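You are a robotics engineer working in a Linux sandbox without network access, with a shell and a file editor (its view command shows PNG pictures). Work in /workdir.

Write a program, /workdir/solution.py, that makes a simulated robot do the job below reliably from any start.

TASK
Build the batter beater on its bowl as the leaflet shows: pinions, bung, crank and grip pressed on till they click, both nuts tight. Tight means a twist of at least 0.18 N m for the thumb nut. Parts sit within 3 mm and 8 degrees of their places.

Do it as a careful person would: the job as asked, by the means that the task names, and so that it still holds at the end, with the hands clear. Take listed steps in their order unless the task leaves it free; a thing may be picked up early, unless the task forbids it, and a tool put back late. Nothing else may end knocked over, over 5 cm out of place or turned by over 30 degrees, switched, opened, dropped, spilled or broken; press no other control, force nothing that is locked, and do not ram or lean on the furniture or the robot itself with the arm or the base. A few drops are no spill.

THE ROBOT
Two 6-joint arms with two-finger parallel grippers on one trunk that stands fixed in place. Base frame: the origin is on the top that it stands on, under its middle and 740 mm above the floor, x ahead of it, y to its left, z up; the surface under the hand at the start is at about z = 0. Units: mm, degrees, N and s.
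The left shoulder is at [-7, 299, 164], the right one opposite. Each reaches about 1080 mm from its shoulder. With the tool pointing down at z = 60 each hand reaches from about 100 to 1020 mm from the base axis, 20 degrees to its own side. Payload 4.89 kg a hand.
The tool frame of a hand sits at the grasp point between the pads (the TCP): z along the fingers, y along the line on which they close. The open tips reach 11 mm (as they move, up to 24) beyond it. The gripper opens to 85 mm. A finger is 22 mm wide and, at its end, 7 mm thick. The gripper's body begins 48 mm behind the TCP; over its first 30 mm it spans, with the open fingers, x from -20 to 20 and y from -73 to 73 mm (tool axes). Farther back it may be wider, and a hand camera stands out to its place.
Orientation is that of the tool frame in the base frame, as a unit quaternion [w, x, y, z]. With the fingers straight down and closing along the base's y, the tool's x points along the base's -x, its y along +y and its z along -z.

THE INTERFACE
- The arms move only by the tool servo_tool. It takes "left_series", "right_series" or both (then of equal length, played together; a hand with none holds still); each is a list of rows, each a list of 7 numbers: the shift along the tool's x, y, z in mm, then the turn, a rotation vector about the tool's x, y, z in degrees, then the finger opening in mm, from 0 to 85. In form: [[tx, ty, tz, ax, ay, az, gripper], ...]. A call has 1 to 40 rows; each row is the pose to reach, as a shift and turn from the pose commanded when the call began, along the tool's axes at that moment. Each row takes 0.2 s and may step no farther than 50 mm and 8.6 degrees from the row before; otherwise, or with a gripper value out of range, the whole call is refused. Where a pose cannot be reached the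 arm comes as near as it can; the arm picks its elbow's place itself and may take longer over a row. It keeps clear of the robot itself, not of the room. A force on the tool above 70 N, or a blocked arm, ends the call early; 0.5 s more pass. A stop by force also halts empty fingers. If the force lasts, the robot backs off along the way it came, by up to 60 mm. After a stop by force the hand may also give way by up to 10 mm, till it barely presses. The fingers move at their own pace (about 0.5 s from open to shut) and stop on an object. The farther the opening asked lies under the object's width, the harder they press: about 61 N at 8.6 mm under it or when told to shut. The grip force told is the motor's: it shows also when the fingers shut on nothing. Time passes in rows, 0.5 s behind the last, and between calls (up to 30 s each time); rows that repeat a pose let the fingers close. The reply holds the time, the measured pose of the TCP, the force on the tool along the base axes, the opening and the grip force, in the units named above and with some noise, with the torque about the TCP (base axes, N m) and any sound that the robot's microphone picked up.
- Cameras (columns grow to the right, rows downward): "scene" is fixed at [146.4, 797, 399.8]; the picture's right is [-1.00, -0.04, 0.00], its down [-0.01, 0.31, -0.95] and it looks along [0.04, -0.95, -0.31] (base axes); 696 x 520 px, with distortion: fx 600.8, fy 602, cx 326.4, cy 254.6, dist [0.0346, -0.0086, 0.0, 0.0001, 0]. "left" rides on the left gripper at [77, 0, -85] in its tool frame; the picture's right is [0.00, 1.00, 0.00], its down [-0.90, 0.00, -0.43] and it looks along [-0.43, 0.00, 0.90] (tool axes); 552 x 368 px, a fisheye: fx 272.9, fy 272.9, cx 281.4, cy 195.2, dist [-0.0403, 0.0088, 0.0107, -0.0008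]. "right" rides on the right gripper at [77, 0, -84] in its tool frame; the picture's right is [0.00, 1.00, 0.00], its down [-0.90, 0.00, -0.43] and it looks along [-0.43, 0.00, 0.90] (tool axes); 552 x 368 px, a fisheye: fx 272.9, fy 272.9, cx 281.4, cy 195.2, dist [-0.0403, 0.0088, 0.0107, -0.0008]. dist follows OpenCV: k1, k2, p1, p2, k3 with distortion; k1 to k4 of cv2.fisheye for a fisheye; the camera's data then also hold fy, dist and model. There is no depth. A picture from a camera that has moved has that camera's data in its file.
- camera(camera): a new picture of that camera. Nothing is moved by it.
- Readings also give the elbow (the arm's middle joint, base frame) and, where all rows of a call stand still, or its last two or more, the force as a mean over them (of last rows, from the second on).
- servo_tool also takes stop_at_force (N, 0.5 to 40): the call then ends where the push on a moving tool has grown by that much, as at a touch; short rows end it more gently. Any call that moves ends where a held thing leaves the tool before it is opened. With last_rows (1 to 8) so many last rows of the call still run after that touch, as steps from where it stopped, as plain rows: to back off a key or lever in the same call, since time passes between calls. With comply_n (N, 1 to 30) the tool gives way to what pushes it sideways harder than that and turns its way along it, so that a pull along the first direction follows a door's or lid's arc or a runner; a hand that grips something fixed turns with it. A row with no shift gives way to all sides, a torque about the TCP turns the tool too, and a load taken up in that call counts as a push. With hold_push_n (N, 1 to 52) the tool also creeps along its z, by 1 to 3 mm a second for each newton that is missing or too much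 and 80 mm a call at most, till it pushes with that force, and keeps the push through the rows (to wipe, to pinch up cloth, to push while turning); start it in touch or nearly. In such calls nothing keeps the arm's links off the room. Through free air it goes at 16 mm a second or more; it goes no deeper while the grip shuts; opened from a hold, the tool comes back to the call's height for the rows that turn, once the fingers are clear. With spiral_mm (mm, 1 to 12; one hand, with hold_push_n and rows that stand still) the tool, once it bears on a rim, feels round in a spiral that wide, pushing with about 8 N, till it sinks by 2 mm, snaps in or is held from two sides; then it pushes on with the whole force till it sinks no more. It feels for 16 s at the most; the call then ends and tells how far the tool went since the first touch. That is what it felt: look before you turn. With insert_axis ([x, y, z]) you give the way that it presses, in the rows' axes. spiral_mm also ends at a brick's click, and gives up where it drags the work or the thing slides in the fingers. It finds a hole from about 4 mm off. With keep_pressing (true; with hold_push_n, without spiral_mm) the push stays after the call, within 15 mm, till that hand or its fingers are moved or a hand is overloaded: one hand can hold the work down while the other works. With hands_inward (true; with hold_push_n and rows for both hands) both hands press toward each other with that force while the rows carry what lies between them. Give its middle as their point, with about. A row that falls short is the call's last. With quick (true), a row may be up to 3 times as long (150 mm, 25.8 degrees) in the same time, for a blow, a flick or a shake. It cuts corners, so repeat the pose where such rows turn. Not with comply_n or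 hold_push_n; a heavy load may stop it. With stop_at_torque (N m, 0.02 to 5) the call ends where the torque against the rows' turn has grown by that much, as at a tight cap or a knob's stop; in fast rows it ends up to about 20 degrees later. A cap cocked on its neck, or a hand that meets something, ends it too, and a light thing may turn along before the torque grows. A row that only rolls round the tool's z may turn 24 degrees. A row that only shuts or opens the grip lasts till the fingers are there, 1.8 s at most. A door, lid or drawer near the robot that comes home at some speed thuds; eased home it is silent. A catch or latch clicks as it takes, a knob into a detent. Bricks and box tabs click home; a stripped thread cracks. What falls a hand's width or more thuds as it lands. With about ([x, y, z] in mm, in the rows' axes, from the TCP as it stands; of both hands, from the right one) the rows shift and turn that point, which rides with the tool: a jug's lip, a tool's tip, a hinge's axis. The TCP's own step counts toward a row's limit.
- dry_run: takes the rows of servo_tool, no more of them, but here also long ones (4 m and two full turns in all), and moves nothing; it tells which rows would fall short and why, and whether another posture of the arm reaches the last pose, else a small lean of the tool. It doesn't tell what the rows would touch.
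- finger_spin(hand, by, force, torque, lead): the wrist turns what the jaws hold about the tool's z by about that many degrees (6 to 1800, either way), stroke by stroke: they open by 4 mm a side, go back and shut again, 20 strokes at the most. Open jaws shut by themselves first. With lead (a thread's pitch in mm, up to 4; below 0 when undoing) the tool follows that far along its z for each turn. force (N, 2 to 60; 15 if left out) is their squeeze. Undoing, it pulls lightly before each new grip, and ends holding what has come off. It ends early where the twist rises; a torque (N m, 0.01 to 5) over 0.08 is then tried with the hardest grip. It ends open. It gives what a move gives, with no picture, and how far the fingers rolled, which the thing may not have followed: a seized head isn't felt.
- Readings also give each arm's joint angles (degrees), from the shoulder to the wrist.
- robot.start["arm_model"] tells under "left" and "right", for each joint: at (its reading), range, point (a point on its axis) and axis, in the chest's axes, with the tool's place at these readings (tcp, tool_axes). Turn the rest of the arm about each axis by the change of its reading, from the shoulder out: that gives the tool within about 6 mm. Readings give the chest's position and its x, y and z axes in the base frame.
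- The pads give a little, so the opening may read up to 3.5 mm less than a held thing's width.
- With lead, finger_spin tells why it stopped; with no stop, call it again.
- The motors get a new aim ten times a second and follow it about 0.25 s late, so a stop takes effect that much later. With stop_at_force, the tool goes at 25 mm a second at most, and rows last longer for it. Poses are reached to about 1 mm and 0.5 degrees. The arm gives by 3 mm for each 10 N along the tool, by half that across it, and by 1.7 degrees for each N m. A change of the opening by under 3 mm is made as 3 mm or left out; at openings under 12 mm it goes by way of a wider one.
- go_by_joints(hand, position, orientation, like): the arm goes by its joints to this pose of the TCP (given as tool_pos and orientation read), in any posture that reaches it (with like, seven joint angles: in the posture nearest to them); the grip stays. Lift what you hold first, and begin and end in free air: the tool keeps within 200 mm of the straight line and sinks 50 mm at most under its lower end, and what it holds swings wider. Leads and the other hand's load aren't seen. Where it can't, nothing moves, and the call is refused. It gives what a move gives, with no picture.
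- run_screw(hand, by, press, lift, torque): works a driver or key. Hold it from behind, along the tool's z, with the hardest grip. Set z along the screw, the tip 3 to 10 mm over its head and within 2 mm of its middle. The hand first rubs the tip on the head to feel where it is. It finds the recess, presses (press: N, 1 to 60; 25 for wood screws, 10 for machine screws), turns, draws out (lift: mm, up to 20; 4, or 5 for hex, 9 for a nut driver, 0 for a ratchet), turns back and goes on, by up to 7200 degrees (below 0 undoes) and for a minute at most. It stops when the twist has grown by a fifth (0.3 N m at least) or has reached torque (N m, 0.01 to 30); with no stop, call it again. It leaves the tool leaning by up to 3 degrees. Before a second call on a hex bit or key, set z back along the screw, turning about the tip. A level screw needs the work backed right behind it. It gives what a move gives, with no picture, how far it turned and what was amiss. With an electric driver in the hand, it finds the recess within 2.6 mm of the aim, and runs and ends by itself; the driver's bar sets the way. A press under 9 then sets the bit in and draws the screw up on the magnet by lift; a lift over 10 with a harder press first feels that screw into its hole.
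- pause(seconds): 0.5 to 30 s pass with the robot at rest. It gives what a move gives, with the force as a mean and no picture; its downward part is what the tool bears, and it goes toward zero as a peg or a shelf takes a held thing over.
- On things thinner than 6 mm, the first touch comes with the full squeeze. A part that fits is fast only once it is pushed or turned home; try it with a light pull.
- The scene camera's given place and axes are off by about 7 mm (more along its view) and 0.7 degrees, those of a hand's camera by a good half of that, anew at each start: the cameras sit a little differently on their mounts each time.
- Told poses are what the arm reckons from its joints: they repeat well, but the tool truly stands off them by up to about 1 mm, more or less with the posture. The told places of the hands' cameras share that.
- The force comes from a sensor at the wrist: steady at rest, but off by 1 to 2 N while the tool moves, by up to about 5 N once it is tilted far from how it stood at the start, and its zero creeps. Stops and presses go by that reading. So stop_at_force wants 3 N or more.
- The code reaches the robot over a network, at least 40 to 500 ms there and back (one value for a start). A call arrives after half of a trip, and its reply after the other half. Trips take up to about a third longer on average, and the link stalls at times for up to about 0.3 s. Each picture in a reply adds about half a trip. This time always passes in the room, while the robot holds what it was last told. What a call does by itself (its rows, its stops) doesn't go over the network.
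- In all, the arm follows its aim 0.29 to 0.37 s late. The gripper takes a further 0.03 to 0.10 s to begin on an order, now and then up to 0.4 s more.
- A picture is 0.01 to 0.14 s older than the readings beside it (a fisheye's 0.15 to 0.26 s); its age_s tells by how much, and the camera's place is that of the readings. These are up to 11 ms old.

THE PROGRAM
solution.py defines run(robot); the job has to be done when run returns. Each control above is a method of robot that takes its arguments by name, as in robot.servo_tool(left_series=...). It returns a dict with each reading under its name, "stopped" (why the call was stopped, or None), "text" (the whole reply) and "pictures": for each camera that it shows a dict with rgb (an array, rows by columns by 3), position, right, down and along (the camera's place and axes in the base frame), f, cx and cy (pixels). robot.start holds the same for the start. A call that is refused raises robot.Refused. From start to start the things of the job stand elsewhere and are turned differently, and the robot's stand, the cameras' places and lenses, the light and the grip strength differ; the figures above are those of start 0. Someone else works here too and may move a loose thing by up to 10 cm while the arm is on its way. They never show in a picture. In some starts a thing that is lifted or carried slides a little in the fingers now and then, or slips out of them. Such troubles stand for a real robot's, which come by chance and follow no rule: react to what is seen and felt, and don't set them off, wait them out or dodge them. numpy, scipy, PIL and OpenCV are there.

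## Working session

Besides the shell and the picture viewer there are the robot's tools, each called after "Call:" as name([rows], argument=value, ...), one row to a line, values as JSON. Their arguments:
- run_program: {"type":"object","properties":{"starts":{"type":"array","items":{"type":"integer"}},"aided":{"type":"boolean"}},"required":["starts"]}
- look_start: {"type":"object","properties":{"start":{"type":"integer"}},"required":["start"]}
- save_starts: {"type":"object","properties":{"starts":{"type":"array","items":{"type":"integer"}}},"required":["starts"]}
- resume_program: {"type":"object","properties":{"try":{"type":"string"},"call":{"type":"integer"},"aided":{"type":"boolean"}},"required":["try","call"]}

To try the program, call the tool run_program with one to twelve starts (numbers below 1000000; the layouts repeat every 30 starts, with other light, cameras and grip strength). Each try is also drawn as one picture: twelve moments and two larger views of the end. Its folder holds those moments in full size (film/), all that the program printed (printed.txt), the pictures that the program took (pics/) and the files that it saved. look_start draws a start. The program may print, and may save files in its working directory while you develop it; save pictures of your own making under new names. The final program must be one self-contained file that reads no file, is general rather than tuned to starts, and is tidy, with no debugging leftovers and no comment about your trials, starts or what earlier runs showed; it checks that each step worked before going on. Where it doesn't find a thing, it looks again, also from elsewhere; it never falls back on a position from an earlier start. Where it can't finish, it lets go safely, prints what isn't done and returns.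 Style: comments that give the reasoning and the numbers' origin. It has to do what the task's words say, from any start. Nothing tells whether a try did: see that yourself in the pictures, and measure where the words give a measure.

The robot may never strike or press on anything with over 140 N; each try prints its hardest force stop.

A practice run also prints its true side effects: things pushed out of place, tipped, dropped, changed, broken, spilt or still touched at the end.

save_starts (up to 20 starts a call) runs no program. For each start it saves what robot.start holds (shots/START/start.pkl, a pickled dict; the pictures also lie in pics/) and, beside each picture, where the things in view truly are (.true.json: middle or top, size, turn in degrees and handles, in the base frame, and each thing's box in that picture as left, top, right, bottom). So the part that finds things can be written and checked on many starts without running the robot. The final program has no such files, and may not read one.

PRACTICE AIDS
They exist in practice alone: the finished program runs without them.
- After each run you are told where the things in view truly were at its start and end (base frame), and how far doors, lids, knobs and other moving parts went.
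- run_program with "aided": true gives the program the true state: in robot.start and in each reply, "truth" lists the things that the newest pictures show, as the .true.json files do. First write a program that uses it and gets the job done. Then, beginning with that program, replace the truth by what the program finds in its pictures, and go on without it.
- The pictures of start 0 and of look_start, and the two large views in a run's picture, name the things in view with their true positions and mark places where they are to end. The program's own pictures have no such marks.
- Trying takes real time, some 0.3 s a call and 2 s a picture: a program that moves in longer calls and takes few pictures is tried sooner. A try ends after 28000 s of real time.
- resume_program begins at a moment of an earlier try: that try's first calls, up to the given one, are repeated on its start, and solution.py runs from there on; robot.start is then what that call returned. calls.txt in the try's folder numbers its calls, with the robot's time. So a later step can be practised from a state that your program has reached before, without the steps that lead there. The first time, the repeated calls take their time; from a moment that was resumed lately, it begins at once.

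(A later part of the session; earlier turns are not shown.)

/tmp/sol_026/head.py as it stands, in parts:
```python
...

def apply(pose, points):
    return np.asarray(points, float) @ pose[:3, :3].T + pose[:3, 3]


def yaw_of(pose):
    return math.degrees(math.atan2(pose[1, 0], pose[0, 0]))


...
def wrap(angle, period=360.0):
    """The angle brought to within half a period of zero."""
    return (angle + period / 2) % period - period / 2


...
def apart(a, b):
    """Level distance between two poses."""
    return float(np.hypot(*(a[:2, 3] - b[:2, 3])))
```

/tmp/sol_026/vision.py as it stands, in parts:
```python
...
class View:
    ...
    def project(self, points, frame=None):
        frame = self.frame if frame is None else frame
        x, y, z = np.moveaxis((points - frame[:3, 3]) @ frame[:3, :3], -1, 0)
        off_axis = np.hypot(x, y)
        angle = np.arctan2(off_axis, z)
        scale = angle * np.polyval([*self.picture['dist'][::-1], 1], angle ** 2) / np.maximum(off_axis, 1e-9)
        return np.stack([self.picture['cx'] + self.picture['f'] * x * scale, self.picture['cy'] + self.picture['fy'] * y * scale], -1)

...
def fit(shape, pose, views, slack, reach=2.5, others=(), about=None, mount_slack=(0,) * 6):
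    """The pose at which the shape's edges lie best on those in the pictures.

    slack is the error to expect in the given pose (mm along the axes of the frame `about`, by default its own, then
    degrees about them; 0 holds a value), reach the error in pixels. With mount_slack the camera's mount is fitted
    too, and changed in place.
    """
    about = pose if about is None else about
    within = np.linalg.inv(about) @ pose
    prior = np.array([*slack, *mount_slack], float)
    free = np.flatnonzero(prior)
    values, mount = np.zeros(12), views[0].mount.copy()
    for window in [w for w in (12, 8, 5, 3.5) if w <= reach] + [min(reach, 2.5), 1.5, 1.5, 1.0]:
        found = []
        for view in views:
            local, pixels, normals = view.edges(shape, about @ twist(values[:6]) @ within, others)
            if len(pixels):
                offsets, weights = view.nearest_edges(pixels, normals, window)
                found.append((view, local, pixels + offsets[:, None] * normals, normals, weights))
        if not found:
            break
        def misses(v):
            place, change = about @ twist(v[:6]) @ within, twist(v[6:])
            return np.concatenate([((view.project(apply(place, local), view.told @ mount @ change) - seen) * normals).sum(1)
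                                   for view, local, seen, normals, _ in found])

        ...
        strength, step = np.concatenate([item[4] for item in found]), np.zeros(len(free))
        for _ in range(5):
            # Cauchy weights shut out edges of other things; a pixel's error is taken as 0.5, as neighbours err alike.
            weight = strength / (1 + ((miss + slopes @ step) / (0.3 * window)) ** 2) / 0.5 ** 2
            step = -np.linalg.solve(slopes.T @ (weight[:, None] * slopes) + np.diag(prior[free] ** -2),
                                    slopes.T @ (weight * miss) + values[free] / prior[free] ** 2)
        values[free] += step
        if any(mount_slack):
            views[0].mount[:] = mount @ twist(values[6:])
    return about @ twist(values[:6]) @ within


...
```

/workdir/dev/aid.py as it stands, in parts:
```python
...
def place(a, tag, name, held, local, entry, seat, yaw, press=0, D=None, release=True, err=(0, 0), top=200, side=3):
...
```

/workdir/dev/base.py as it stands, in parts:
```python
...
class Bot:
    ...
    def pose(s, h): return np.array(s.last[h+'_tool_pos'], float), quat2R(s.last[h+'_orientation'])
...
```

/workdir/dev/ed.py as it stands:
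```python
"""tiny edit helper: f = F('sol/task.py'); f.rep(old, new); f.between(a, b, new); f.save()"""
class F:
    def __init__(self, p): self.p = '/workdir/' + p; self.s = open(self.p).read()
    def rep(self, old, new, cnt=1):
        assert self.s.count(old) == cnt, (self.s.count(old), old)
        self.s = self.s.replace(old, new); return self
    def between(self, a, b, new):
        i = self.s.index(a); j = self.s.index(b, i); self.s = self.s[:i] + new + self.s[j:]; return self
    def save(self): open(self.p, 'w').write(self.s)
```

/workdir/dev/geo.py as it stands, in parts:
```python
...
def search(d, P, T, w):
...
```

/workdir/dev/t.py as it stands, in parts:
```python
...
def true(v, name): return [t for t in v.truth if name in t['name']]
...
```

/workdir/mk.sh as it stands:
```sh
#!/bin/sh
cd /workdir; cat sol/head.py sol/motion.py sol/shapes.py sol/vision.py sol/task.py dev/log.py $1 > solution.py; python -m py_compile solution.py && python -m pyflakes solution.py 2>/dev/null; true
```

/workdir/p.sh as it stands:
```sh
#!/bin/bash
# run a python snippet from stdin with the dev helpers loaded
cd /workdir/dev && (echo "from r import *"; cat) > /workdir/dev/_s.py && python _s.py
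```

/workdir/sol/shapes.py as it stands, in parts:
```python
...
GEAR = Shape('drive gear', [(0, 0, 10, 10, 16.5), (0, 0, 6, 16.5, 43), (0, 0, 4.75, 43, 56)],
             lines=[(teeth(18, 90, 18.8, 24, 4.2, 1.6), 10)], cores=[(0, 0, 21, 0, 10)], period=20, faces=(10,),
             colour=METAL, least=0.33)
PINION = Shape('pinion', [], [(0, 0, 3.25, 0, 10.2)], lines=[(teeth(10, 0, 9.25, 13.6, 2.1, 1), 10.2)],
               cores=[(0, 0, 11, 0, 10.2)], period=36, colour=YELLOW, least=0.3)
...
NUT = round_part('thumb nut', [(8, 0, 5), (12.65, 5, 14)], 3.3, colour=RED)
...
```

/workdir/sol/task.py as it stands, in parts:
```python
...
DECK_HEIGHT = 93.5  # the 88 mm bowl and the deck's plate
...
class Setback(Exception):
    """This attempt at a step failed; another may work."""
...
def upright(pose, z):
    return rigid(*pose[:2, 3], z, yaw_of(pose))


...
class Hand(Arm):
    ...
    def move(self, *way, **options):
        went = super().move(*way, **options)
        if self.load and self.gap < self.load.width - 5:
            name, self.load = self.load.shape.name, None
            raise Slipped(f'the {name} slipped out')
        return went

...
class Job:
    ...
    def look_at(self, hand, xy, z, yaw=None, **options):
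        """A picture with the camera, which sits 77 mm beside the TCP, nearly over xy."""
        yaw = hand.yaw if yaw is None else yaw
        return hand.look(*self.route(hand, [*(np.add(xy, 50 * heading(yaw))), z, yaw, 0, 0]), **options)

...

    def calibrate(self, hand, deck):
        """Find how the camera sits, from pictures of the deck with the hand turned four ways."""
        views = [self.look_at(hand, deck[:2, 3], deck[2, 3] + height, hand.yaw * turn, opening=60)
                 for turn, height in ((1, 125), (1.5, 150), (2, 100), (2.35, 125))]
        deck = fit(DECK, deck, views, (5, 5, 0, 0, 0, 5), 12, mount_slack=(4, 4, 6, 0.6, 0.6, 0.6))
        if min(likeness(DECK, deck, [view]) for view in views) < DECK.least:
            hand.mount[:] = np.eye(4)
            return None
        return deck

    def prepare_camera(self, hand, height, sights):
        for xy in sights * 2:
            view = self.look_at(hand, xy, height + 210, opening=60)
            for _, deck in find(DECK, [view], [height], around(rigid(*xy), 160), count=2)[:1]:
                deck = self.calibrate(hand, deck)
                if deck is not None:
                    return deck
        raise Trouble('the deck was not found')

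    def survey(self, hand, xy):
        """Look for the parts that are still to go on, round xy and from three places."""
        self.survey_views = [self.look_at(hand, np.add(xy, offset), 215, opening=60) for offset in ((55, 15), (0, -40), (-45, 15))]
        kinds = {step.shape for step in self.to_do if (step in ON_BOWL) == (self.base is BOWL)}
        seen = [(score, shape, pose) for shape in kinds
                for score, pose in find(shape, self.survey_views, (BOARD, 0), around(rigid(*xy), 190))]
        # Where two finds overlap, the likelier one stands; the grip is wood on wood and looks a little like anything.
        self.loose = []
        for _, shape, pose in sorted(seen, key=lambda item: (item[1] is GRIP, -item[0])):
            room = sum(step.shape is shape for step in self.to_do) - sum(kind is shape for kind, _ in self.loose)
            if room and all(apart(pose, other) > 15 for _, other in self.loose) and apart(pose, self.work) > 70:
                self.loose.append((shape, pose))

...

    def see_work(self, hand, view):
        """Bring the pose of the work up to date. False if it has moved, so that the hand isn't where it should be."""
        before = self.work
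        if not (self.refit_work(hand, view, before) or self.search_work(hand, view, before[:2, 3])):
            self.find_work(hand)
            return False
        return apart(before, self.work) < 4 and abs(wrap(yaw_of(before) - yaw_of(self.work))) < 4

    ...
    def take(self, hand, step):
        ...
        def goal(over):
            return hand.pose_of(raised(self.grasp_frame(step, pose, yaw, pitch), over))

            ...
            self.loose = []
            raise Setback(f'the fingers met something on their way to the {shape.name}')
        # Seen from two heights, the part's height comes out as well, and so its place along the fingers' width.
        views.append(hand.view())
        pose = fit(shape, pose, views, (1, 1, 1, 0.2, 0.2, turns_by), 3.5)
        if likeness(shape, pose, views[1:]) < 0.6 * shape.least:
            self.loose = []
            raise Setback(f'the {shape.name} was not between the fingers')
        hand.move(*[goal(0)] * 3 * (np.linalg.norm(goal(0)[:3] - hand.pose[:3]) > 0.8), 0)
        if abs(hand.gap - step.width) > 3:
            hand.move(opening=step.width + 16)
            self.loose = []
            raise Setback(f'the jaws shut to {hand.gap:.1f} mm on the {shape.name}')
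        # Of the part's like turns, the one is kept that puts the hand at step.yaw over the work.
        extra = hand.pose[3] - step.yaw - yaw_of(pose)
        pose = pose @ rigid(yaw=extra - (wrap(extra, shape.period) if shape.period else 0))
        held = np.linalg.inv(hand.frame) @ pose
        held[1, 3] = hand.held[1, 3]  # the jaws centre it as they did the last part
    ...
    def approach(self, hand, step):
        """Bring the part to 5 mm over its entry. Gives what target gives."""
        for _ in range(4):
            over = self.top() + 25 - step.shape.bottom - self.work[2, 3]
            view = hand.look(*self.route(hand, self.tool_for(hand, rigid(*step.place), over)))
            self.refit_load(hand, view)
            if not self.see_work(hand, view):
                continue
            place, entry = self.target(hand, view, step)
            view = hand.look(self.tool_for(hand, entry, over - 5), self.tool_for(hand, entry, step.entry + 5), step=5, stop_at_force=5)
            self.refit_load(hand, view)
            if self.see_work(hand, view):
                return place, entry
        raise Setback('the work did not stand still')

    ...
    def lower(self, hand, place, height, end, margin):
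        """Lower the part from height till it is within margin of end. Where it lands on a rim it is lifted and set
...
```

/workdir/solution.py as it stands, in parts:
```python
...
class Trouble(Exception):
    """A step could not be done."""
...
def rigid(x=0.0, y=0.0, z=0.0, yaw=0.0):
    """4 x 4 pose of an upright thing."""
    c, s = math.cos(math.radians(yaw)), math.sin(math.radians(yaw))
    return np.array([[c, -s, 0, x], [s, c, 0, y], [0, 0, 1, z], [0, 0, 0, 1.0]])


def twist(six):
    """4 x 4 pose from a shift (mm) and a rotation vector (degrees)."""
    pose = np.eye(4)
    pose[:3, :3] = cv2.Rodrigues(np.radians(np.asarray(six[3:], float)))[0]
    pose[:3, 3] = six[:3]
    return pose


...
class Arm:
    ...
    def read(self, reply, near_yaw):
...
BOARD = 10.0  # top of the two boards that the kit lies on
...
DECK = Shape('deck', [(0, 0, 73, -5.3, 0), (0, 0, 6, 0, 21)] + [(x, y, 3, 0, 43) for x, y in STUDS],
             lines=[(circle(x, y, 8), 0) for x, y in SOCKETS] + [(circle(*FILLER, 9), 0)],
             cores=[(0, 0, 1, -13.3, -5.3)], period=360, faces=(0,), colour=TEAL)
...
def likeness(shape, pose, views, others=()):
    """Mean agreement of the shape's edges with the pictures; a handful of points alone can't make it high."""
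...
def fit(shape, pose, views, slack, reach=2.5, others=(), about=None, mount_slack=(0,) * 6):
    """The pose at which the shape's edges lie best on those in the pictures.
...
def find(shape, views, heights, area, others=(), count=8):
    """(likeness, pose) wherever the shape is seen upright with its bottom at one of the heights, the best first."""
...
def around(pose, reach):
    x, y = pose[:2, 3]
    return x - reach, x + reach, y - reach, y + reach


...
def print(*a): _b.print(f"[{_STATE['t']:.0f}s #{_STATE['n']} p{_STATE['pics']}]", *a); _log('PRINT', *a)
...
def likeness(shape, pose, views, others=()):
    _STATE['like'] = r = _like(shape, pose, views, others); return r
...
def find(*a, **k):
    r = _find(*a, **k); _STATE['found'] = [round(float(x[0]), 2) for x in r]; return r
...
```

```bash
cd /workdir/dev && python - <<'E'
from ed import F
f=F('sol/task.py')
f.rep("""        hand.move(*[goal(0)] * 3 * (np.linalg.norm(goal(0)[:3] - hand.pose[:3]) > 0.8), 0)
""","""        centring = [goal(0)] * 3 if np.linalg.norm(goal(0)[:3] - hand.pose[:3]) > 0.8 else []
        hand.move(*centring, 0)
""")
f.between("    def calibrate(self","    def survey(self",'''    def calibrate(self, hand, deck):
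        """Find how the camera sits, from pictures of the deck with the hand turned five ways. The first turn is
        small, so that the deck is still near where it is expected; each picture tells where to look in the next."""
        views = []
        for turn, height in ((1, 150), (1.25, 110), (1.6, 150), (2, 100), (2.35, 125)):
            views.append(self.look_at(hand, deck[:2, 3], deck[2, 3] + height, hand.yaw * turn, opening=60))
            for _ in range(2):
                deck = fit(DECK, deck, views, (5, 5, 0, 0, 0, 5), 12, mount_slack=(4, 4, 6, 0.6, 0.6, 0.6))
        scores = [likeness(DECK, deck, [view]) for view in views]
        if min(scores) < max(DECK.least, 0.8 * max(scores)):
            hand.mount[:] = np.eye(4)
            return None
        return deck

    def prepare_camera(self, hand, height, sights):
        # The camera may sit a centimetre nearer or farther than told, and the deck then looks higher or lower.
        heights = height + np.arange(-12, 13, 6)
        for xy in sights * 2:
            view = self.look_at(hand, xy, height + 210, opening=60)
            for _, deck in find(DECK, [view], heights, around(rigid(*xy), 160), count=1)[:1]:
                deck = self.calibrate(hand, upright(deck, height - DECK.bottom))
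                if deck is not None:
                    return deck
        raise Trouble('the deck was not found')

''')
f.save()
E
cd /workdir && ./p.sh <<'E'
rng=np.random.default_rng(0); out=[]
for s in (31,32,33,35,36,37,38,40):
    ds=[pic(28,s,n) for n in range(5)]
    mount=np.eye(4); vs=[view(d,mount) for d in ds]
    deck=find(DECK,vs[:1],[BOARD],around(rigid(90,215),160),count=2)[0][1]
    for c in (2,3,4,5,5): deck=fit(DECK,deck,vs[1:c],(5,5,0,0,0,5),12,mount_slack=(4,4,6,.6,.6,.6))
    M=mount.copy(); told=[v.told@M for v in vs]
    for k in range(4):
        e=np.r_[rng.normal(0,[4,4,8]),rng.normal(0,.6,3)]; E=twist(e)
        for v,t in zip(vs,told): v.told=t@np.linalg.inv(E)
        mount[:]=np.eye(4); t0=time.time()
        f=find(DECK,vs[:1],BOARD+np.arange(-12,13,6),around(rigid(90,215),160),count=1); t1=time.time()-t0
        if not f: print(s,e.round(1),'nofind'); continue
        d=upright(f[0][1],BOARD-DECK.bottom)
        for c in (2,2,3,3,4,4,5,5): d=fit(DECK,d,vs[1:c],(5,5,0,0,0,5),12,mount_slack=(4,4,6,.6,.6,.6))
        err=six(np.linalg.inv(E)@mount); out.append(np.abs(err[:3]).max())
        if out[-1]>0.6: print(s,e.round(1),err.round(1),[round(float(likeness(DECK,d,[v])),2) for v in vs[1:]])
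print(len(out),np.median(out),t1)
E
./mk.sh && python -c "import ast;ast.parse(open('solution.py').read())"
```

```text
32 0.19226386114039243 2.6427040100097656
```

Call:
run_program(starts=[31,32,35], aided=true)

```text
start 31: the program ran to its end; ended at 1012 s after 602 calls; force stops 0; side effects: none; picture: runs/029_start31/film.png
truly, at the start (base frame, mm): whisking bowl middle [174.0, -27.0, 44.0], turned -88.0 degrees; wire whisk head middle [190.0, 265.0, 64.0], turned -88.0 degrees; wire whisk head middle [193.0, 175.0, 64.0], turned -88.0 degrees; gear deck middle [52.0, 216.0, 39.0], turned -88.0 degrees; beater bush middle [5.0, -164.0, 17.0], turned -90.0 degrees; bridge post middle [121.0, -164.0, 24.0], turned -90.0 degrees; beater bush middle [5.0, -230.0, 17.0], turned -90.0 degrees; gear washer middle [121.0, -296.0, 15.0], turned -90.0 degrees; drive gear middle [188.0, -168.0, 38.0], turned -90.0 degrees; gear bridge middle [262.0, 222.0, 15.0], turned 2.0 degrees; small pinion middle [63.0, -164.0, 15.0], turned -90.0 degrees; thumb nut middle [5.0, -296.0, 17.0], turned -90.0 degrees; small pinion middle [63.0, -230.0, 15.0], turned -90.0 degrees; thumb nut middle [63.0, -296.0, 17.0], turned -90.0 degrees; beater crank middle [258.0, -204.0, 22.0], turned -90.0 degrees; crank grip middle [185.0, -238.0, 27.0], turned -90.0 degrees
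truly, at the end (base frame, mm): whisking bowl middle [173.0, -53.0, 44.0], turned -121.0 degrees; wire whisk head middle [189.0, -23.0, 59.0], turned -118.0 degrees; wire whisk head middle [155.0, -82.0, 59.0], turned -118.0 degrees; gear deck middle [172.0, -52.0, 109.0], turned -119.0 degrees; beater bush middle [189.0, -23.0, 95.0], turned -30.0 degrees; bridge post middle [132.0, -30.0, 106.0], turned 149.0 degrees; beater bush middle [155.0, -82.0, 95.0], turned -118.0 degrees; drive gear middle [171.0, -53.0, 130.0], turned -118.0 degrees; gear bridge middle [172.0, -52.0, 124.0], turned -120.0 degrees; small pinion middle [189.0, -23.0, 107.0], turned -124.0 degrees; thumb nut middle [212.0, -75.0, 136.0], turned -136.0 degrees; small pinion middle [155.0, -82.0, 107.0], turned -122.0 degrees; thumb nut middle [132.0, -30.0, 136.0], turned -139.0 degrees; beater crank middle [159.0, -75.0, 157.0], turned -118.0 degrees; crank grip middle [148.0, -97.0, 170.0], turned -120.0 degrees; filler bung middle [121.0, -62.0, 96.0], turned -119.0 degrees
[246s #157 p42] Trying again: the bush was no longer there.
[1012s #602 p118] The batter beater is built.

start 32: the program ran to its end; ended at 392 s after 233 calls; force stops 0; side effects: none; picture: runs/029_start32/film.png
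truly, at the start (base frame, mm): whisking bowl middle [153.0, -21.0, 44.0], turned -86.0 degrees; wire whisk head middle [195.0, 256.0, 64.0], turned -92.0 degrees; wire whisk head middle [192.0, 166.0, 64.0], turned -92.0 degrees; gear deck middle [53.0, 215.0, 39.0], turned -92.0 degrees; beater bush middle [4.0, -162.0, 17.0], turned -91.0 degrees; bridge post middle [120.0, -164.0, 24.0], turned -91.0 degrees; beater bush middle [3.0, -228.0, 17.0], turned -91.0 degrees; bridge post middle [119.0, -230.0, 24.0], turned -91.0 degrees; gear washer middle [118.0, -296.0, 15.0], turned -91.0 degrees; drive gear middle [187.0, -169.0, 38.0], turned -91.0 degrees; gear bridge middle [263.0, 210.0, 15.0], turned -2.0 degrees; small pinion middle [62.0, -163.0, 15.0], turned -91.0 degrees; thumb nut middle [2.0, -294.0, 17.0], turned -91.0 degrees; small pinion middle [61.0, -229.0, 15.0], turned -91.0 degrees; thumb nut middle [60.0, -295.0, 17.0], turned -91.0 degrees; beater crank middle [257.0, -207.0, 22.0], turned -91.0 degrees
truly, at the end (base frame, mm): whisking bowl middle [167.0, -20.0, 44.0], turned -86.0 degrees; wire whisk head middle [170.0, -54.0, 59.0], turned -88.0 degrees; gear deck middle [167.0, -19.0, 109.0], turned -86.0 degrees; beater bush middle [170.0, -53.0, 95.0], turned 0.0 degrees; bridge post middle [120.0, -164.0, 24.0], turned -91.0 degrees; beater bush middle [165.0, 14.0, 95.0], turned -88.0 degrees; bridge post middle [119.0, -230.0, 24.0], turned -91.0 degrees; gear washer middle [167.0, -19.0, 98.0], turned -124.0 degrees; drive gear middle [187.0, -169.0, 38.0], turned -91.0 degrees; gear bridge middle [263.0, 210.0, 15.0], turned -2.0 degrees; small pinion middle [62.0, -163.0, 15.0], turned -91.0 degrees; thumb nut middle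 [2.0, -294.0, 17.0], turned -91.0 degrees; small pinion middle [61.0, -229.0, 15.0], turned -91.0 degrees; thumb nut middle [60.0, -295.0, 17.0], turned -91.0 degrees; beater crank middle [257.0, -207.0, 22.0], turned -91.0 degrees; crank grip middle [183.0, -239.0, 27.0], turned -91.0 degrees
[392s #233 p69] Stopped: no drive gear was found. Not done: drive gear, pinion, pinion, post, post, bridge, thumb nut, thumb nut, crank, grip

start 35: the program ran to its end; ended at 381 s after 183 calls; force stops 0; side effects: none; picture: runs/029_start35/film.png
truly, at the start (base frame, mm): whisking bowl middle [179.0, 1.0, 44.0], turned -97.0 degrees; wire whisk head middle [194.0, 262.0, 64.0], turned -89.0 degrees; wire whisk head middle [195.0, 172.0, 64.0], turned -89.0 degrees; gear deck middle [54.0, 215.0, 39.0], turned -89.0 degrees; beater bush middle [5.0, -164.0, 17.0], turned -90.0 degrees; bridge post middle [121.0, -164.0, 24.0], turned -90.0 degrees; beater bush middle [5.0, -230.0, 17.0], turned -90.0 degrees; bridge post middle [121.0, -230.0, 24.0], turned -90.0 degrees; gear washer middle [121.0, -296.0, 15.0], turned -90.0 degrees; drive gear middle [188.0, -168.0, 38.0], turned -90.0 degrees; gear bridge middle [264.0, 218.0, 15.0], turned 1.0 degrees; small pinion middle [63.0, -164.0, 15.0], turned -90.0 degrees; thumb nut middle [5.0, -296.0, 17.0], turned -90.0 degrees; small pinion middle [63.0, -230.0, 15.0], turned -90.0 degrees; thumb nut middle [63.0, -296.0, 17.0], turned -90.0 degrees; beater crank middle [258.0, -204.0, 22.0], turned -90.0 degrees
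truly, at the end (base frame, mm): whisking bowl middle [180.0, 1.0, 44.0], turned -97.0 degrees; wire whisk head middle [182.0, 35.0, 59.0], turned -98.0 degrees; wire whisk head middle [176.0, -32.0, 59.0], turned -98.0 degrees; gear deck middle [53.0, 215.0, 39.0], turned -88.0 degrees; beater bush middle [5.0, -164.0, 17.0], turned -90.0 degrees; bridge post middle [121.0, -164.0, 24.0], turned -90.0 degrees; beater bush middle [5.0, -230.0, 17.0], turned -90.0 degrees; bridge post middle [121.0, -230.0, 24.0], turned -90.0 degrees; gear washer middle [121.0, -296.0, 15.0], turned -90.0 degrees; drive gear middle [188.0, -168.0, 38.0], turned -90.0 degrees; gear bridge middle [264.0, 218.0, 15.0], turned 1.0 degrees; small pinion middle [63.0, -164.0, 15.0], turned -90.0 degrees; thumb nut middle [5.0, -296.0, 17.0], turned -90.0 degrees; small pinion middle [63.0, -230.0, 15.0], turned -90.0 degrees; thumb nut middle [63.0, -296.0, 17.0], turned -90.0 degrees; beater crank middle [258.0, -204.0, 22.0], turned -90.0 degrees
[201s #93 p36] Trying again: the bowl has moved.
[234s #110 p40] Trying again: the bowl has moved.
[268s #127 p44] Trying again: the bowl has moved.
[301s #144 p48] Trying again: the bowl has moved.
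[334s #160 p52] Trying again: the bowl has moved.
[381s #183 p56] Stopped: the bowl has moved. Not done: deck, bush, bush, bung, washer, drive gear, pinion, pinion, post, post, bridge, thumb nut, thumb nut, crank, grip
```

```bash
cd /workdir; python dev/sum.py 29; echo; grep -n -A14 '==== drive gear' runs/029_start32/log.txt | cut -c1-330; grep 'survey' runs/029_start32/log.txt | cut -c1-600; echo; grep -A32 '==== deck' runs/029_start35/log.txt | head -36 | cut -c1-200
```

```text
029_start31 grip 59 | whisk:1 | whisk:1 | deck:2 | bush:12 p | bush:0 !the bush was no longer there. | bush:17 | bung:7 snap45 | washer:2 | gear:1 | pinion:1 snap35 | pinion:1 snap35 | post:2 | post:1 | bridge:1 | nut:4 13x0.32 p | nut:1 14x0.24 p | crank:2 lost snap20 | grip:1 snap35
029_start32 grip 54 | whisk:1 | whisk:1 | deck:2 | bush:2 | bush:2 p | bung:5 snap52 | washer:2 | gear:0 !Stopped: no drive gear was found. Not done: drive gear, pini
029_start35 grip 65 | whisk:1 | whisk:1 | deck:0 lost !the bowl has moved. | deck:1 lost lost !the bowl has moved. | deck:1 lost lost !the bowl has moved. | deck:1 lost !the bowl has moved. | deck:1 lost lost !the bowl has moved. | deck:2 lost !Stopped: the bowl has moved. Not done: deck, bush, bush, bun

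332:==== drive gear (0, 0) t=361 #215
333--- take
334-  l 364s #216 [184.7, -250.0, 215.2, -90.0, 0.1, 0.1] err [-0.3, 0.0, 0.2, -0.0, 0.1, 0.1] F [-1.0, -0.3, 0.3] Mz 0.01 gap 60.0 0.1 {'opening': 60}  
335-  pic p060 #217
336-  l 366s #218 [130.0, -305.0, 215.6, -90.0, 0.1, 0.1] err [0.0, 0.0, 0.6, -0.0, 0.1, 0.1] F [-0.2, 0.1, 0.0] Mz 0.02 gap 60.0 0.1 {'opening': 60}  
337-  pic p061 #219
338-  l 368s #220 [85.1, -250.4, 215.3, -90.0, 0.1, 0.1] err [0.1, -0.4, 0.3, -0.0, 0.1, 0.1] F [-0.1, -0.6, -0.4] Mz 0.0 gap 60.0 0.1 {'opening': 60}  
339-  pic p062 #221
340-* survey thumb nut [55.6, -291.8, 10.0] 0 0.61 | post [123.7, -164.4, 10.0] 0 0.56 | thumb nut [-1.5, -288.8, 10.0] 0 0.55 | crank [256.9, -188.6, 10.0] -3 0.55 | post [114.7, -229.9, 0.0] 0 0.51 | grip [180.7, -244.2, 10.0] 0 0.46
341-  l 376s #222 [244.9, -34.8, 214.7, -90.0, 0.1, 0.1] err [-0.1, 0.2, -0.3, -0.0, 0.1, 0.1] F [-0.5, -0.1, 0.0] Mz 0.01 gap 60.0 0.1 {'opening': 60}  
342-  pic p063 #223
343-  l 378s #224 [189.6, -90.0, 215.0, -90.0, 0.1, 0.1] err [-0.4, 0.0, 0.0, -0.0, 0.1, 0.1] F [-0.1, 0.2, 0.1] Mz 0.02 gap 60.0 0.1 {'opening': 60}  
344-  pic p064 #225
345-  l 380s #226 [145.1, -35.0, 214.8, -90.0, 0.1, 0.1] err [0.1, 0.0, -0.2, -0.0, 0.1, 0.1] F [0.6, 0.4, -0.3] Mz 0.01 gap 60.0 0.1 {'opening': 60}  
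346-  pic p065 #227
* survey deck [52.9, 215.8, 23.3] -2 0.82 | whisk [194.7, 255.5, 10.0] 0 0.53 | whisk [191.5, 165.5, 10.0] 0 0.52
* survey bung [177.4, -303.3, 10.0] 0 0.66 | washer [114.4, -298.0, 10.0] 0 0.62 | bush [1.5, -223.8, 10.0] 0 0.59 | thumb nut [55.6, -291.6, 10.0] 0 0.58 | post [123.8, -164.5, 10.0] 0 0.56 | crank [257.0, -188.3, 10.0] -3 0.55 | thumb nut [-1.4, -288.6, 10.0] 0 0.54 | post [114.8, -229.8, 0.0] 0 0.53 | grip [181.1, -244.1, 10.0] 0 0.46
* survey bung [177.9, -303.2, 10.0] 0 0.67 | washer [115.1, -296.3, 10.0] 0 0.58 | post [123.7, -164.4, 10.0] 0 0.57 | thumb nut [55.7, -291.9, 10.0] 0 0.56 | thumb nut [-1.5, -288.7, 10.0] 0 0.55 | crank [257.8, -189.4, 10.0] -5 0.53 | bush [7.4, -157.1, 10.0] 0 0.51 | grip [181.0, -242.3, 0.0] 0 0.47
* survey thumb nut [55.6, -291.8, 10.0] 0 0.61 | post [123.7, -164.4, 10.0] 0 0.56 | thumb nut [-1.5, -288.8, 10.0] 0 0.55 | crank [256.9, -188.6, 10.0] -3 0.55 | post [114.7, -229.9, 0.0] 0 0.51 | grip [180.7, -244.2, 10.0] 0 0.46
* survey post [113.1, -163.7, 10.0] 0 0.66 | crank [247.5, -185.4, 10.0] -3 0.51
* survey post [122.1, -159.8, 0.0] 0 0.56 | post [116.4, -226.3, 10.0] 0 0.56 | thumb nut [-1.6, -286.9, 10.0] 0 0.55 | thumb nut [56.6, -290.5, 10.0] 0 0.53 | crank [257.2, -184.8, 10.0] -4 0.51 | grip [179.0, -240.5, 0.0] 0 0.48

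==== deck (0, 0) t=162 #76
  r 167s #77 [181.5, 1.7, 190.1, 171.2, 0.1, 0.1] err [0.0, 0.0, 0.1, -0.0, 0.1, 0.1] F [0.1, -1.0, 0.2] Mz 0.0 gap 60.5 0.0 {'opening': 60}  
  pic p029 #78
* work True [179.89, 2.35, 0.04, -0.01, -0.11, -8.74] like 0.65 [([180.0, 1.0, 44.0], -97.0, 0)]
* peg [-4.6  -1.22] [0.45]
* peg [-0.75  0.53] [0.45]
-- take
  r 172s #79 [184.6, 279.9, 215.1, 90.0, 0.1, 0.2] err [-0.4, -0.1, 0.1, -0.0, 0.1, 0.2] F [0.5, -0.7, 0.1] Mz -0.01 gap 60.5 0.2 {'opening': 60}  
  pic p030 #80
  r 174s #81 [130.0, 224.9, 215.4, 90.1, 0.1, 0.2] err [0.0, -0.1, 0.4, 0.1, 0.1, 0.2] F [0.5, 0.0, -0.1] Mz -0.02 gap 60.5 0.0 {'opening': 60}  
  pic p031 #82
  r 176s #83 [84.7, 279.7, 214.6, 90.1, 0.1, 0.2] err [-0.3, -0.3, -0.4, 0.1, 0.1, 0.2] F [0.4, -0.7, -0.4] Mz -0.01 gap 60.5 0.1 {'opening': 60}  
  pic p032 #84
* survey deck [54.9, 216.8, 23.3] -1 0.71
  dry every row is in reach
* grasp [179.1  -0. ]
  r 188s #86 [55.1, 217.1, 119.6, 178.9, 0.0, -0.1] err [0.2, 0.3, 0.3, -0.3, 0.0, -0.1] F [0.7, -0.5, 0.4] Mz 0.0 gap 28.5 0.0 {'opening': 28.1}  
  pic p033 #87
  r 194s #88 [55.3, 215.3, 49.2, 179.4, 0.0, -0.1] err [0.8, -0.4, -0.1, 0.2, 0.0, -0.1] F [-0.4, 0.1, 0.4] Mz 0.02 gap 28.5 0.0 {'stop_at_force': 5}  
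  pic p034 #89
  r 196s #90 [54.6, 216.1, 49.1, 179.4, 0.0, -0.1] err [0.4, 0.3, -0.2, 0.1, 0.0, -0.1] F [-0.3, -0.2, 0.3] Mz 0.0 gap 12.1 64.5   
  r 198s #91 [54.3, 215.8, 74.1, 179.4, 0.0, -0.1] err [0.1, -0.0, -0.2] F [-0.1, -0.2, -2.0] Mz -0.03 gap 12.1 64.8   
  r 201s #92 [179.8, 170.8, 184.6, 171.3, -0.3, -0.5] err [0.1, -0.3, 1.0, -0.1, -0.2, -0.2] F [-0.5, -0.1, -1.6] Mz 0.01 gap 12.1 65.0   
  pic p035 #93
* held [-0.37, 1.79, -25.05, -0.26, 0.03, -0.05] like 0.73
* work False [179.89, 2.35, 0.04, -0.01, -0.11, -8.74] like 0.38 [([180.0, 1.0, 44.0], -97.0, 0)]
-- search_work
* work True [174.91, 1.66, 0.88, -0.08, -0.05, -9.0] like 0.58 [([180.0, 1.0, 44.0], -97.0, 0)]
PRINT Trying again: the bowl has moved.
==== deck (0, 0) t=201 #93
-- put_back
  r 205s #94 [54.9, 213.9, 73.4, 179.4, -0.0, 0.0] err [0.3, -0.1, 0.4, 0.0, -0.0, 0.1] F [0.1, -0.4, -1.0] Mz 0.01 gap 12.1 64.5   
  r 206s #95 [55.1, 213.5, 69.6, 179.4, -0.0, 0.0] err [0.5, -0.5, -0.4, 0.0, -0.0, 0.1] F [0.2, 0.2, -0.8] Mz 0.04 gap 12.1 64.3 {'stop_at_force': 5}  
  r 207s #96 [54.6, 213.9, 69.7, 179.4, 0.6, -0.8] err [0.0, -0.1, -0.3, 0.0, -0.2, 0.2] F [-0.1, -0.2, -1.0] Mz 0.01 gap 12.1 64.6   
  lined [-152.69  192.61] miss [-0.24  0.15] z 44.4
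  r 211s #97 [54.5, 214.1, 49.6, 179.4, 0.6, -0.8] err [-0.1, 0.1, 4.4] F [-0.1, -0.9, -1.4] Mz 0.0 gap 12.1 64.9 {'stop_at_force': 4} {'stopped in row 1': 'force'} STOP
```

View /workdir/runs/029_start31/film.png

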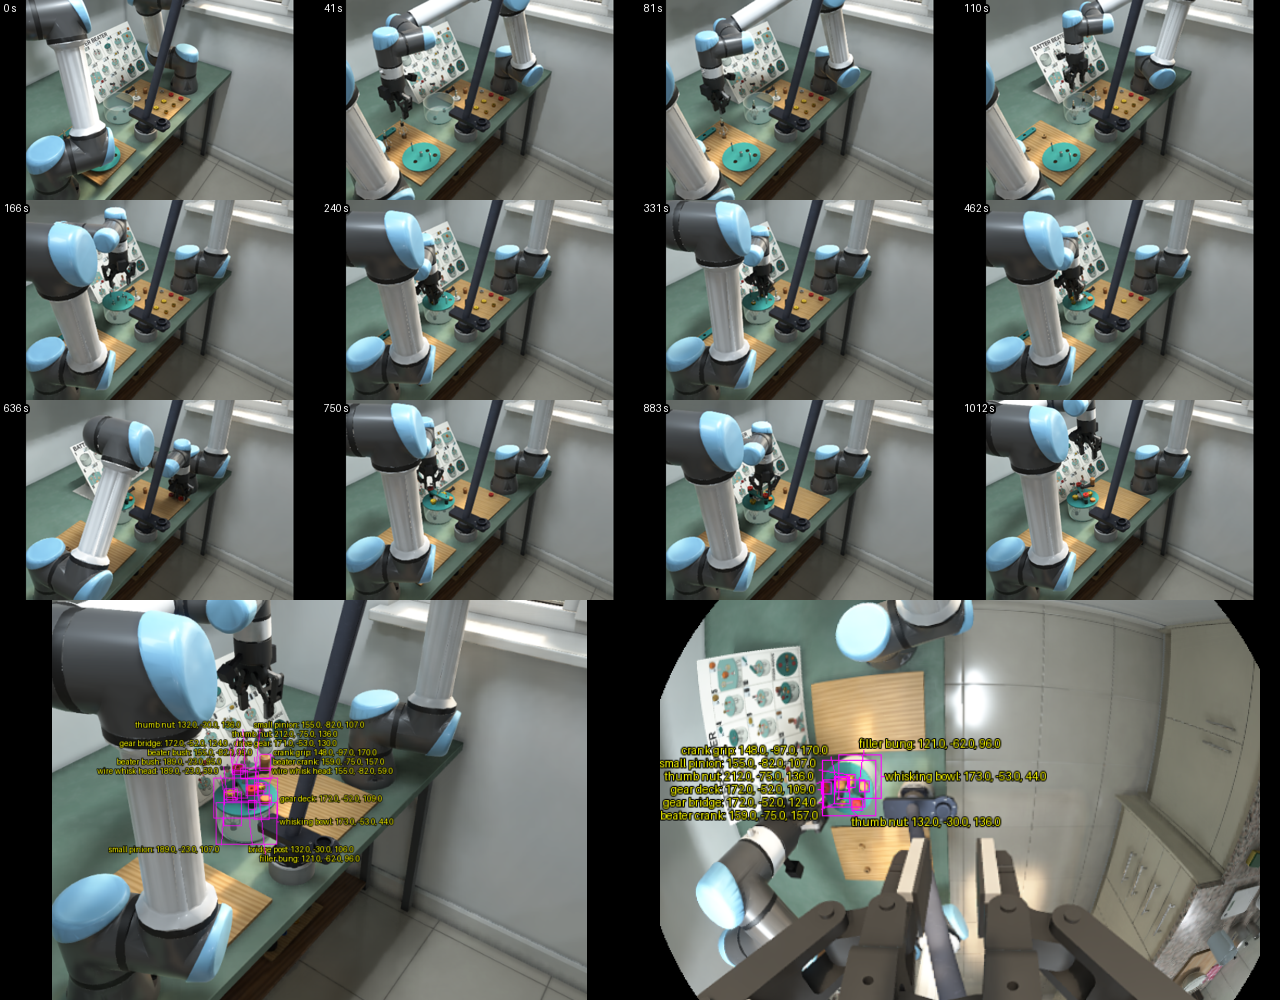

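```bash
cd /workdir && grep -h 'calibrated' runs/029_start3*/log.txt | cut -c1-200; grep -n 'pic p\|calibrated' runs/029_start32/log.txt | sed -n '1,8p;38,46p'; ./p.sh <<'E'
for s in (31,32,35):
    import re
    L=open(f'/workdir/runs/029_start{s}/log.txt').read().split('\n')
    idx=[i for i,l in enumerate(L) if 'calibrated' in l]
    for i in idx:
        ns=[int(re.search(r'p(\d+)',l[5:])[1]) for l in L[:i] if l.startswith('  pic')][-5:]
        ds=[pic(29,s,n) for n in ns]
        mount=np.eye(4); vs=[view(d,mount) for d in ds]
        tr=true(vs[0],'deck')[0]; h=BOARD if ns[0]<8 else DECK_HEIGHT+DECK.bottom
        deck0=find(DECK,vs[:1],h+np.arange(-12,13,6),around(rigid(*tr['centre'][:2]),30),count=1)[0][1]
        deck=upright(deck0,h-DECK.bottom)
        print(s,ns,tr['centre'],deck0[2,3]-deck[2,3])
        for c in (1,2,3,4,5):
            for _ in range(2): deck=fit(DECK,deck,vs[:c],(5,5,0,0,0,5),12,mount_slack=(4,4,6,.6,.6,.6))
            print('   ',c,six(mount),six(deck)[[0,1,5]],[round(float(likeness(DECK,deck,[v])),2) for v in vs])
        for _ in range(6): deck=fit(DECK,deck,vs,(5,5,0,0,0,5),3.5,mount_slack=(4,4,6,.6,.6,.6))
        print('    +',six(mount),six(deck)[[0,1,5]],[round(float(likeness(DECK,deck,[v])),2) for v in vs])
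E
```

```text
* calibrated [4.68, 4.5, 2.37, -0.28, 0.38, -1.07] deck [52.37, 215.82, 23.3, 0.0, 0.0, 2.8] [([52.0, 216.0, 39.0], -88.0, 0)]
* calibrated [-2.42, -1.5, -1.4, -0.3, -0.32, 0.19] deck [174.88, -25.23, 93.5, 0.0, 0.0, 1.67] [([174.0, -26.0, 109.0], -88.0, 0)]
* calibrated [-0.39, 7.34, 1.16, -0.26, 0.11, 0.6] deck [53.24, 214.84, 23.3, 0.0, 0.0, -2.01] [([53.0, 215.0, 39.0], -92.0, 0)]
* calibrated [-5.08, 2.29, 0.61, 0.02, -1.55, 2.17] deck [166.5, -19.94, 93.5, 0.0, 0.0, 1.83] [([167.0, -20.0, 109.0], -86.0, 0)]
* calibrated [-2.49, 6.86, 1.81, -0.06, -0.67, 1.41] deck [54.58, 214.26, 23.3, 0.0, 0.0, -0.83] [([54.0, 215.0, 39.0], -89.0, 0)]
6:  pic p000 #6
8:  pic p001 #8
10:  pic p002 #10
12:  pic p003 #12
14:  pic p004 #14
16:  pic p005 #16
17:* calibrated [-0.39, 7.34, 1.16, -0.26, 0.11, 0.6] deck [53.24, 214.84, 23.3, 0.0, 0.0, -2.01] [([53.0, 215.0, 39.0], -92.0, 0)]
20:  pic p006 #18
159:  pic p035 #105
161:  pic p036 #107
166:  pic p037 #110
168:  pic p038 #112
173:  pic p039 #116
178:  pic p040 #118
192:  pic p041 #126
198:  pic p042 #128
200:  pic p043 #130
31 [1, 2, 3, 4, 5] [52.0, 216.0, 39.0] 0.0
    1 [-0.4  -0.56 -0.31 -0.36  0.21  0.11] [ 56.4  210.61   1.72] [0.78, 0.29, 0.07, 0.06, 0.02]
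    2 [ 4.15  4.65  2.26 -0.37 -0.06 -0.07] [ 53.25 216.45   1.79] [0.77, 0.8, 0.8, 0.64, 0.67]
    3 [ 4.66  4.99  2.33 -0.19  0.25 -0.86] [ 52.61 216.     2.6 ] [0.78, 0.8, 0.8, 0.77, 0.75]
    4 [ 4.9   4.51  2.36 -0.26  0.23 -0.77] [ 52.38 215.74   2.46] [0.79, 0.8, 0.79, 0.78, 0.77]
    5 [ 4.68  4.5   2.37 -0.28  0.39 -1.07] [ 52.37 215.82   2.8 ] [0.79, 0.8, 0.79, 0.78, 0.77]
    + [ 4.58  4.49  2.36 -0.28  0.48 -1.25] [ 52.36 215.82   3.01] [0.78, 0.8, 0.79, 0.78, 0.77]
31 [28, 29, 30, 31, 32] [174.0, -26.0, 109.0] 0.0
    1 [ 2.88  0.63 -1.04  0.16 -1.43 -0.7 ] [174.04 -25.44   2.64] [0.71, 0.57, 0.69, 0.6, 0.69]
    2 [-1.6  -1.17 -1.13 -0.33 -0.35 -0.17] [175.01 -25.81   1.99] [0.69, 0.7, 0.72, 0.68, 0.67]
    3 [-2.33 -1.15 -1.31 -0.24 -0.3   0.06] [174.87 -25.4    1.73] [0.69, 0.7, 0.73, 0.7, 0.7]
    4 [-2.43 -1.33 -1.29 -0.26 -0.29  0.13] [174.91 -25.28   1.68] [0.69, 0.7, 0.73, 0.7, 0.72]
    5 [-2.43 -1.49 -1.4  -0.3  -0.31  0.17] [174.88 -25.23   1.69] [0.68, 0.7, 0.72, 0.7, 0.73]
    + [-2.41 -1.49 -1.4  -0.3  -0.34  0.22] [174.89 -25.23   1.63] [0.68, 0.7, 0.72, 0.7, 0.73]
32 [1, 2, 3, 4, 5] [53.0, 215.0, 39.0] 0.0
    1 [-1.67  0.9  -2.28  0.08  0.87  0.43] [ 51.6  206.13  -1.62] [0.77, 0.08, -0.06, 0.0, 0.07]
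    2 [ 0.31  7.27  1.16 -0.19  0.16  0.07] [ 53.1  214.53  -1.32] [0.76, 0.78, 0.78, 0.79, 0.74]
    3 [-0.    7.52  1.18 -0.2  -0.12  0.88] [ 53.4  214.84  -2.28] [0.76, 0.77, 0.8, 0.81, 0.77]
    4 [ 0.43  7.31  1.14 -0.22 -0.43  1.49] [ 53.45 214.62  -2.99] [0.75, 0.77, 0.8, 0.82, 0.75]
    5 [-0.4   7.35  1.16 -0.26  0.11  0.59] [ 53.24 214.84  -1.99] [0.75, 0.77, 0.81, 0.82, 0.77]
    + [-0.58  7.32  1.15 -0.27  0.26  0.3 ] [ 53.22 214.87  -1.67] [0.75, 0.77, 0.81, 0.82, 0.77]
32 [29, 30, 31, 32, 33] [167.0, -20.0, 109.0] 0.0
    1 [ 2.82  1.38 -0.49  0.69 -1.47 -0.73] [170.21 -15.97   4.99] [0.76, 0.1, 0.07, 0.01, 0.01]
    2 [-4.8   6.14  1.91  0.45 -0.85 -0.41] [165.54 -22.3    4.74] [0.75, 0.7, 0.44, 0.14, 0.09]
    3 [-5.9   3.14  0.88  0.23 -0.8   0.87] [166.79 -20.15   3.34] [0.73, 0.71, 0.69, 0.72, 0.7]
    4 [-5.86  2.57  0.63  0.15 -1.04  1.29] [166.61 -19.8    2.81] [0.73, 0.71, 0.7, 0.74, 0.72]
    5 [-5.07  2.26  0.6   0.04 -1.55  2.18] [166.5  -19.94   1.82] [0.73, 0.71, 0.7, 0.73, 0.73]
    + [-4.86  2.25  0.59  0.04 -1.73  2.53] [166.48 -19.94   1.43] [0.73, 0.71, 0.7, 0.73, 0.73]
35 [1, 2, 3, 4, 5] [54.0, 215.0, 39.0] 0.0
    1 [-0.57  0.7  -1.22  0.2   0.32  0.16] [ 50.48 206.48   0.67] [0.78, 0.21, -0.03, -0.01, 0.05]
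    2 [-2.72  6.61  1.61  0.02 -0.07 -0.01] [ 54.5  213.81   0.83] [0.78, 0.79, 0.75, 0.72, 0.65]
    3 [-3.4   6.52  1.64 -0.1  -0.22  0.6 ] [ 54.87 214.27   0.15] [0.78, 0.79, 0.76, 0.75, 0.68]
    4 [-2.65  6.59  1.71 -0.1  -0.52  0.95] [ 54.76 214.29  -0.3 ] [0.77, 0.79, 0.76, 0.77, 0.71]
    5 [-2.5   6.87  1.82 -0.04 -0.67  1.43] [ 54.58 214.26  -0.84] [0.77, 0.79, 0.76, 0.77, 0.74]
    + [-2.37  6.88  1.81 -0.04 -0.78  1.64] [ 54.58 214.24  -1.07] [0.77, 0.79, 0.76, 0.77, 0.74]
```

```bash
cd /workdir/dev && python - <<'E'
from ed import F
f=F('sol/head.py')
f.rep('''def apply(pose, points):''','''def untwist(pose):
    return np.r_[pose[:3, 3], np.degrees(cv2.Rodrigues(pose[:3, :3])[0].ravel())]


def apply(pose, points):''').save()
f=F('sol/vision.py')
f.rep('''With mount_slack the camera's mount is fitted
    too, and changed in place.''','''With mount_slack, the error to expect in the
    camera's told place, its mount is fitted too, and changed in place.''')
f.rep("    values, mount = np.zeros(12), views[0].mount.copy()\n","    values = np.r_[np.zeros(6), untwist(views[0].mount)]\n")
f.rep('''            place, change = about @ twist(v[:6]) @ within, twist(v[6:])
            return np.concatenate([((view.project(apply(place, local), view.told @ mount @ change) - seen) * normals).sum(1)''','''            place, mount = about @ twist(v[:6]) @ within, twist(v[6:])
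            return np.concatenate([((view.project(apply(place, local), view.told @ mount) - seen) * normals).sum(1)''')
f.rep("views[0].mount[:] = mount @ twist(values[6:])","views[0].mount[:] = twist(values[6:])").save()
f=F('sol/task.py')
f.between('''        """Find how the camera sits, from''','''            for _ in range(2):''','''        """Find how the camera sits, from pictures of the deck. Turning the hand shows the camera's shift, shifting
        it the camera's turn. The first turn is small; each picture then tells where to look in the next."""
        views = []
        for turn, height, shift in ((1, 150, (0, 0)), (1.25, 110, (0, 0)), (1.6, 150, (60, 0)), (2, 100, (0, 0)),
                                    (2, 150, (0, -60)), (2.35, 125, (40, 20))):
            views.append(self.look_at(hand, deck[:2, 3] + shift, deck[2, 3] + height, hand.yaw * turn, opening=60))
''')
f.rep('''    def see_work(self, hand, view):''','''    def see_work(self, hand, view, tolerance=4):''')
f.rep("return apart(before, self.work) < 4 and abs(wrap(yaw_of(before) - yaw_of(self.work))) < 4","return apart(before, self.work) < tolerance and abs(wrap(yaw_of(before) - yaw_of(self.work))) < tolerance")
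f.rep('''        if not self.see_work(hand, view):
            raise Setback('the bowl has moved')''','''        if not self.see_work(hand, view, 7):
            raise Setback('the bowl has moved')''')
f.save()
E
cd /workdir && ./p.sh <<'E'
import re
for s in (31,32,35):
    L=open(f'/workdir/runs/029_start{s}/log.txt').read().split('\n')
    idx=[i for i,l in enumerate(L) if 'calibrated' in l]
    for i in idx:
        ns=[int(re.search(r'p(\d+)',l[5:])[1]) for l in L[:i] if l.startswith('  pic')][-5:]
        ns=ns+[ns[0]-1]+([ns[-1]+2,ns[-1]+3] if ns[0]>8 else [])
        ds=[pic(29,s,n) for n in ns]
        mount=np.eye(4); vs=[view(d,mount) for d in ds]
        tr=true(vs[0],'deck')[0]; h=BOARD if ns[0]<8 else DECK_HEIGHT+DECK.bottom
        deck=upright(find(DECK,vs[:1],h+np.arange(-12,13,6),around(rigid(*tr['centre'][:2]),30),count=1)[0][1],h-DECK.bottom)
        for c in range(1,len(vs)+1):
            for _ in range(2): deck=fit(DECK,deck,vs[:c],(5,5,0,0,0,5),12,mount_slack=(4,4,6,.6,.6,.6))
            if c in (5,len(vs)): print(s,c,six(mount),six(deck)[[0,1,5]],tr['yaw']+90,[round(float(likeness(DECK,deck,[v])),2) for v in vs])
        if s==32 and ns[0]>8:
            V=[view(pic(29,s,n),mount) for n in (60,61,62)]
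            for sh in (GEAR,PINION,NUT): print(sh.name,[(round(float(a),2),six(p)[:3]) for a,p in find(sh,V,(BOARD,0),around(rigid(130,-215),190))])
E
```

```text
31 5 [ 4.93  4.54  2.38 -0.27  0.14 -0.56] [ 52.41 215.81   2.23] 2.0 [0.79, 0.79, 0.79, 0.78, 0.77, 0.8]
31 6 [ 5.18  4.54  2.36 -0.27 -0.07 -0.16] [ 52.44 215.8    1.77] 2.0 [0.79, 0.79, 0.79, 0.78, 0.77, 0.8]
31 5 [-2.55 -1.45 -1.39 -0.29 -0.22 -0.02] [174.89 -25.24   1.89] 2.0 [0.68, 0.7, 0.72, 0.7, 0.73, 0.67, 0.0, 0.0]
31 8 [-2.71 -1.16 -1.35 -0.21 -0.12 -0.18] [174.9  -25.26   2.07] 2.0 [0.69, 0.7, 0.72, 0.7, 0.72, 0.67, 0.0, 0.0]
32 5 [-0.61  7.3   1.15 -0.27  0.29  0.23] [ 53.22 214.88  -1.59] -2.0 [0.75, 0.77, 0.81, 0.82, 0.77, 0.79]
32 6 [-0.57  7.26  1.12 -0.29  0.33  0.06] [ 53.19 214.91  -1.41] -2.0 [0.75, 0.77, 0.81, 0.82, 0.78, 0.79]
32 5 [-5.64  2.36  0.63  0.05 -1.01  1.09] [166.56 -19.97   3.03] 4.0 [0.73, 0.71, 0.7, 0.73, 0.73, 0.72, 0.0, 0.0]
32 8 [-6.13  2.95  0.74  0.21 -0.69  0.62] [166.58 -20.01   3.59] 4.0 [0.73, 0.71, 0.7, 0.73, 0.72, 0.73, 0.0, 0.0]
drive gear [(0.43, array([ 187.59, -170.4 ,   10.  ]))]
pinion [(0.51, array([  60.27, -228.58,   10.  ])), (0.51, array([  62.52, -162.54,   10.  ]))]
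thumb nut [(0.81, array([  58.04, -294.62,   10.  ])), (0.81, array([  -0.28, -292.78,   10.  ]))]
35 5 [-2.91  6.79  1.8  -0.07 -0.31  0.68] [ 54.56 214.32  -0.01] 1.0 [0.77, 0.79, 0.76, 0.77, 0.74, 0.75]
35 6 [-3.31  6.78  1.78 -0.09  0.01  0.04] [ 54.54 214.39   0.71] 1.0 [0.77, 0.79, 0.76, 0.77, 0.74, 0.75]
```

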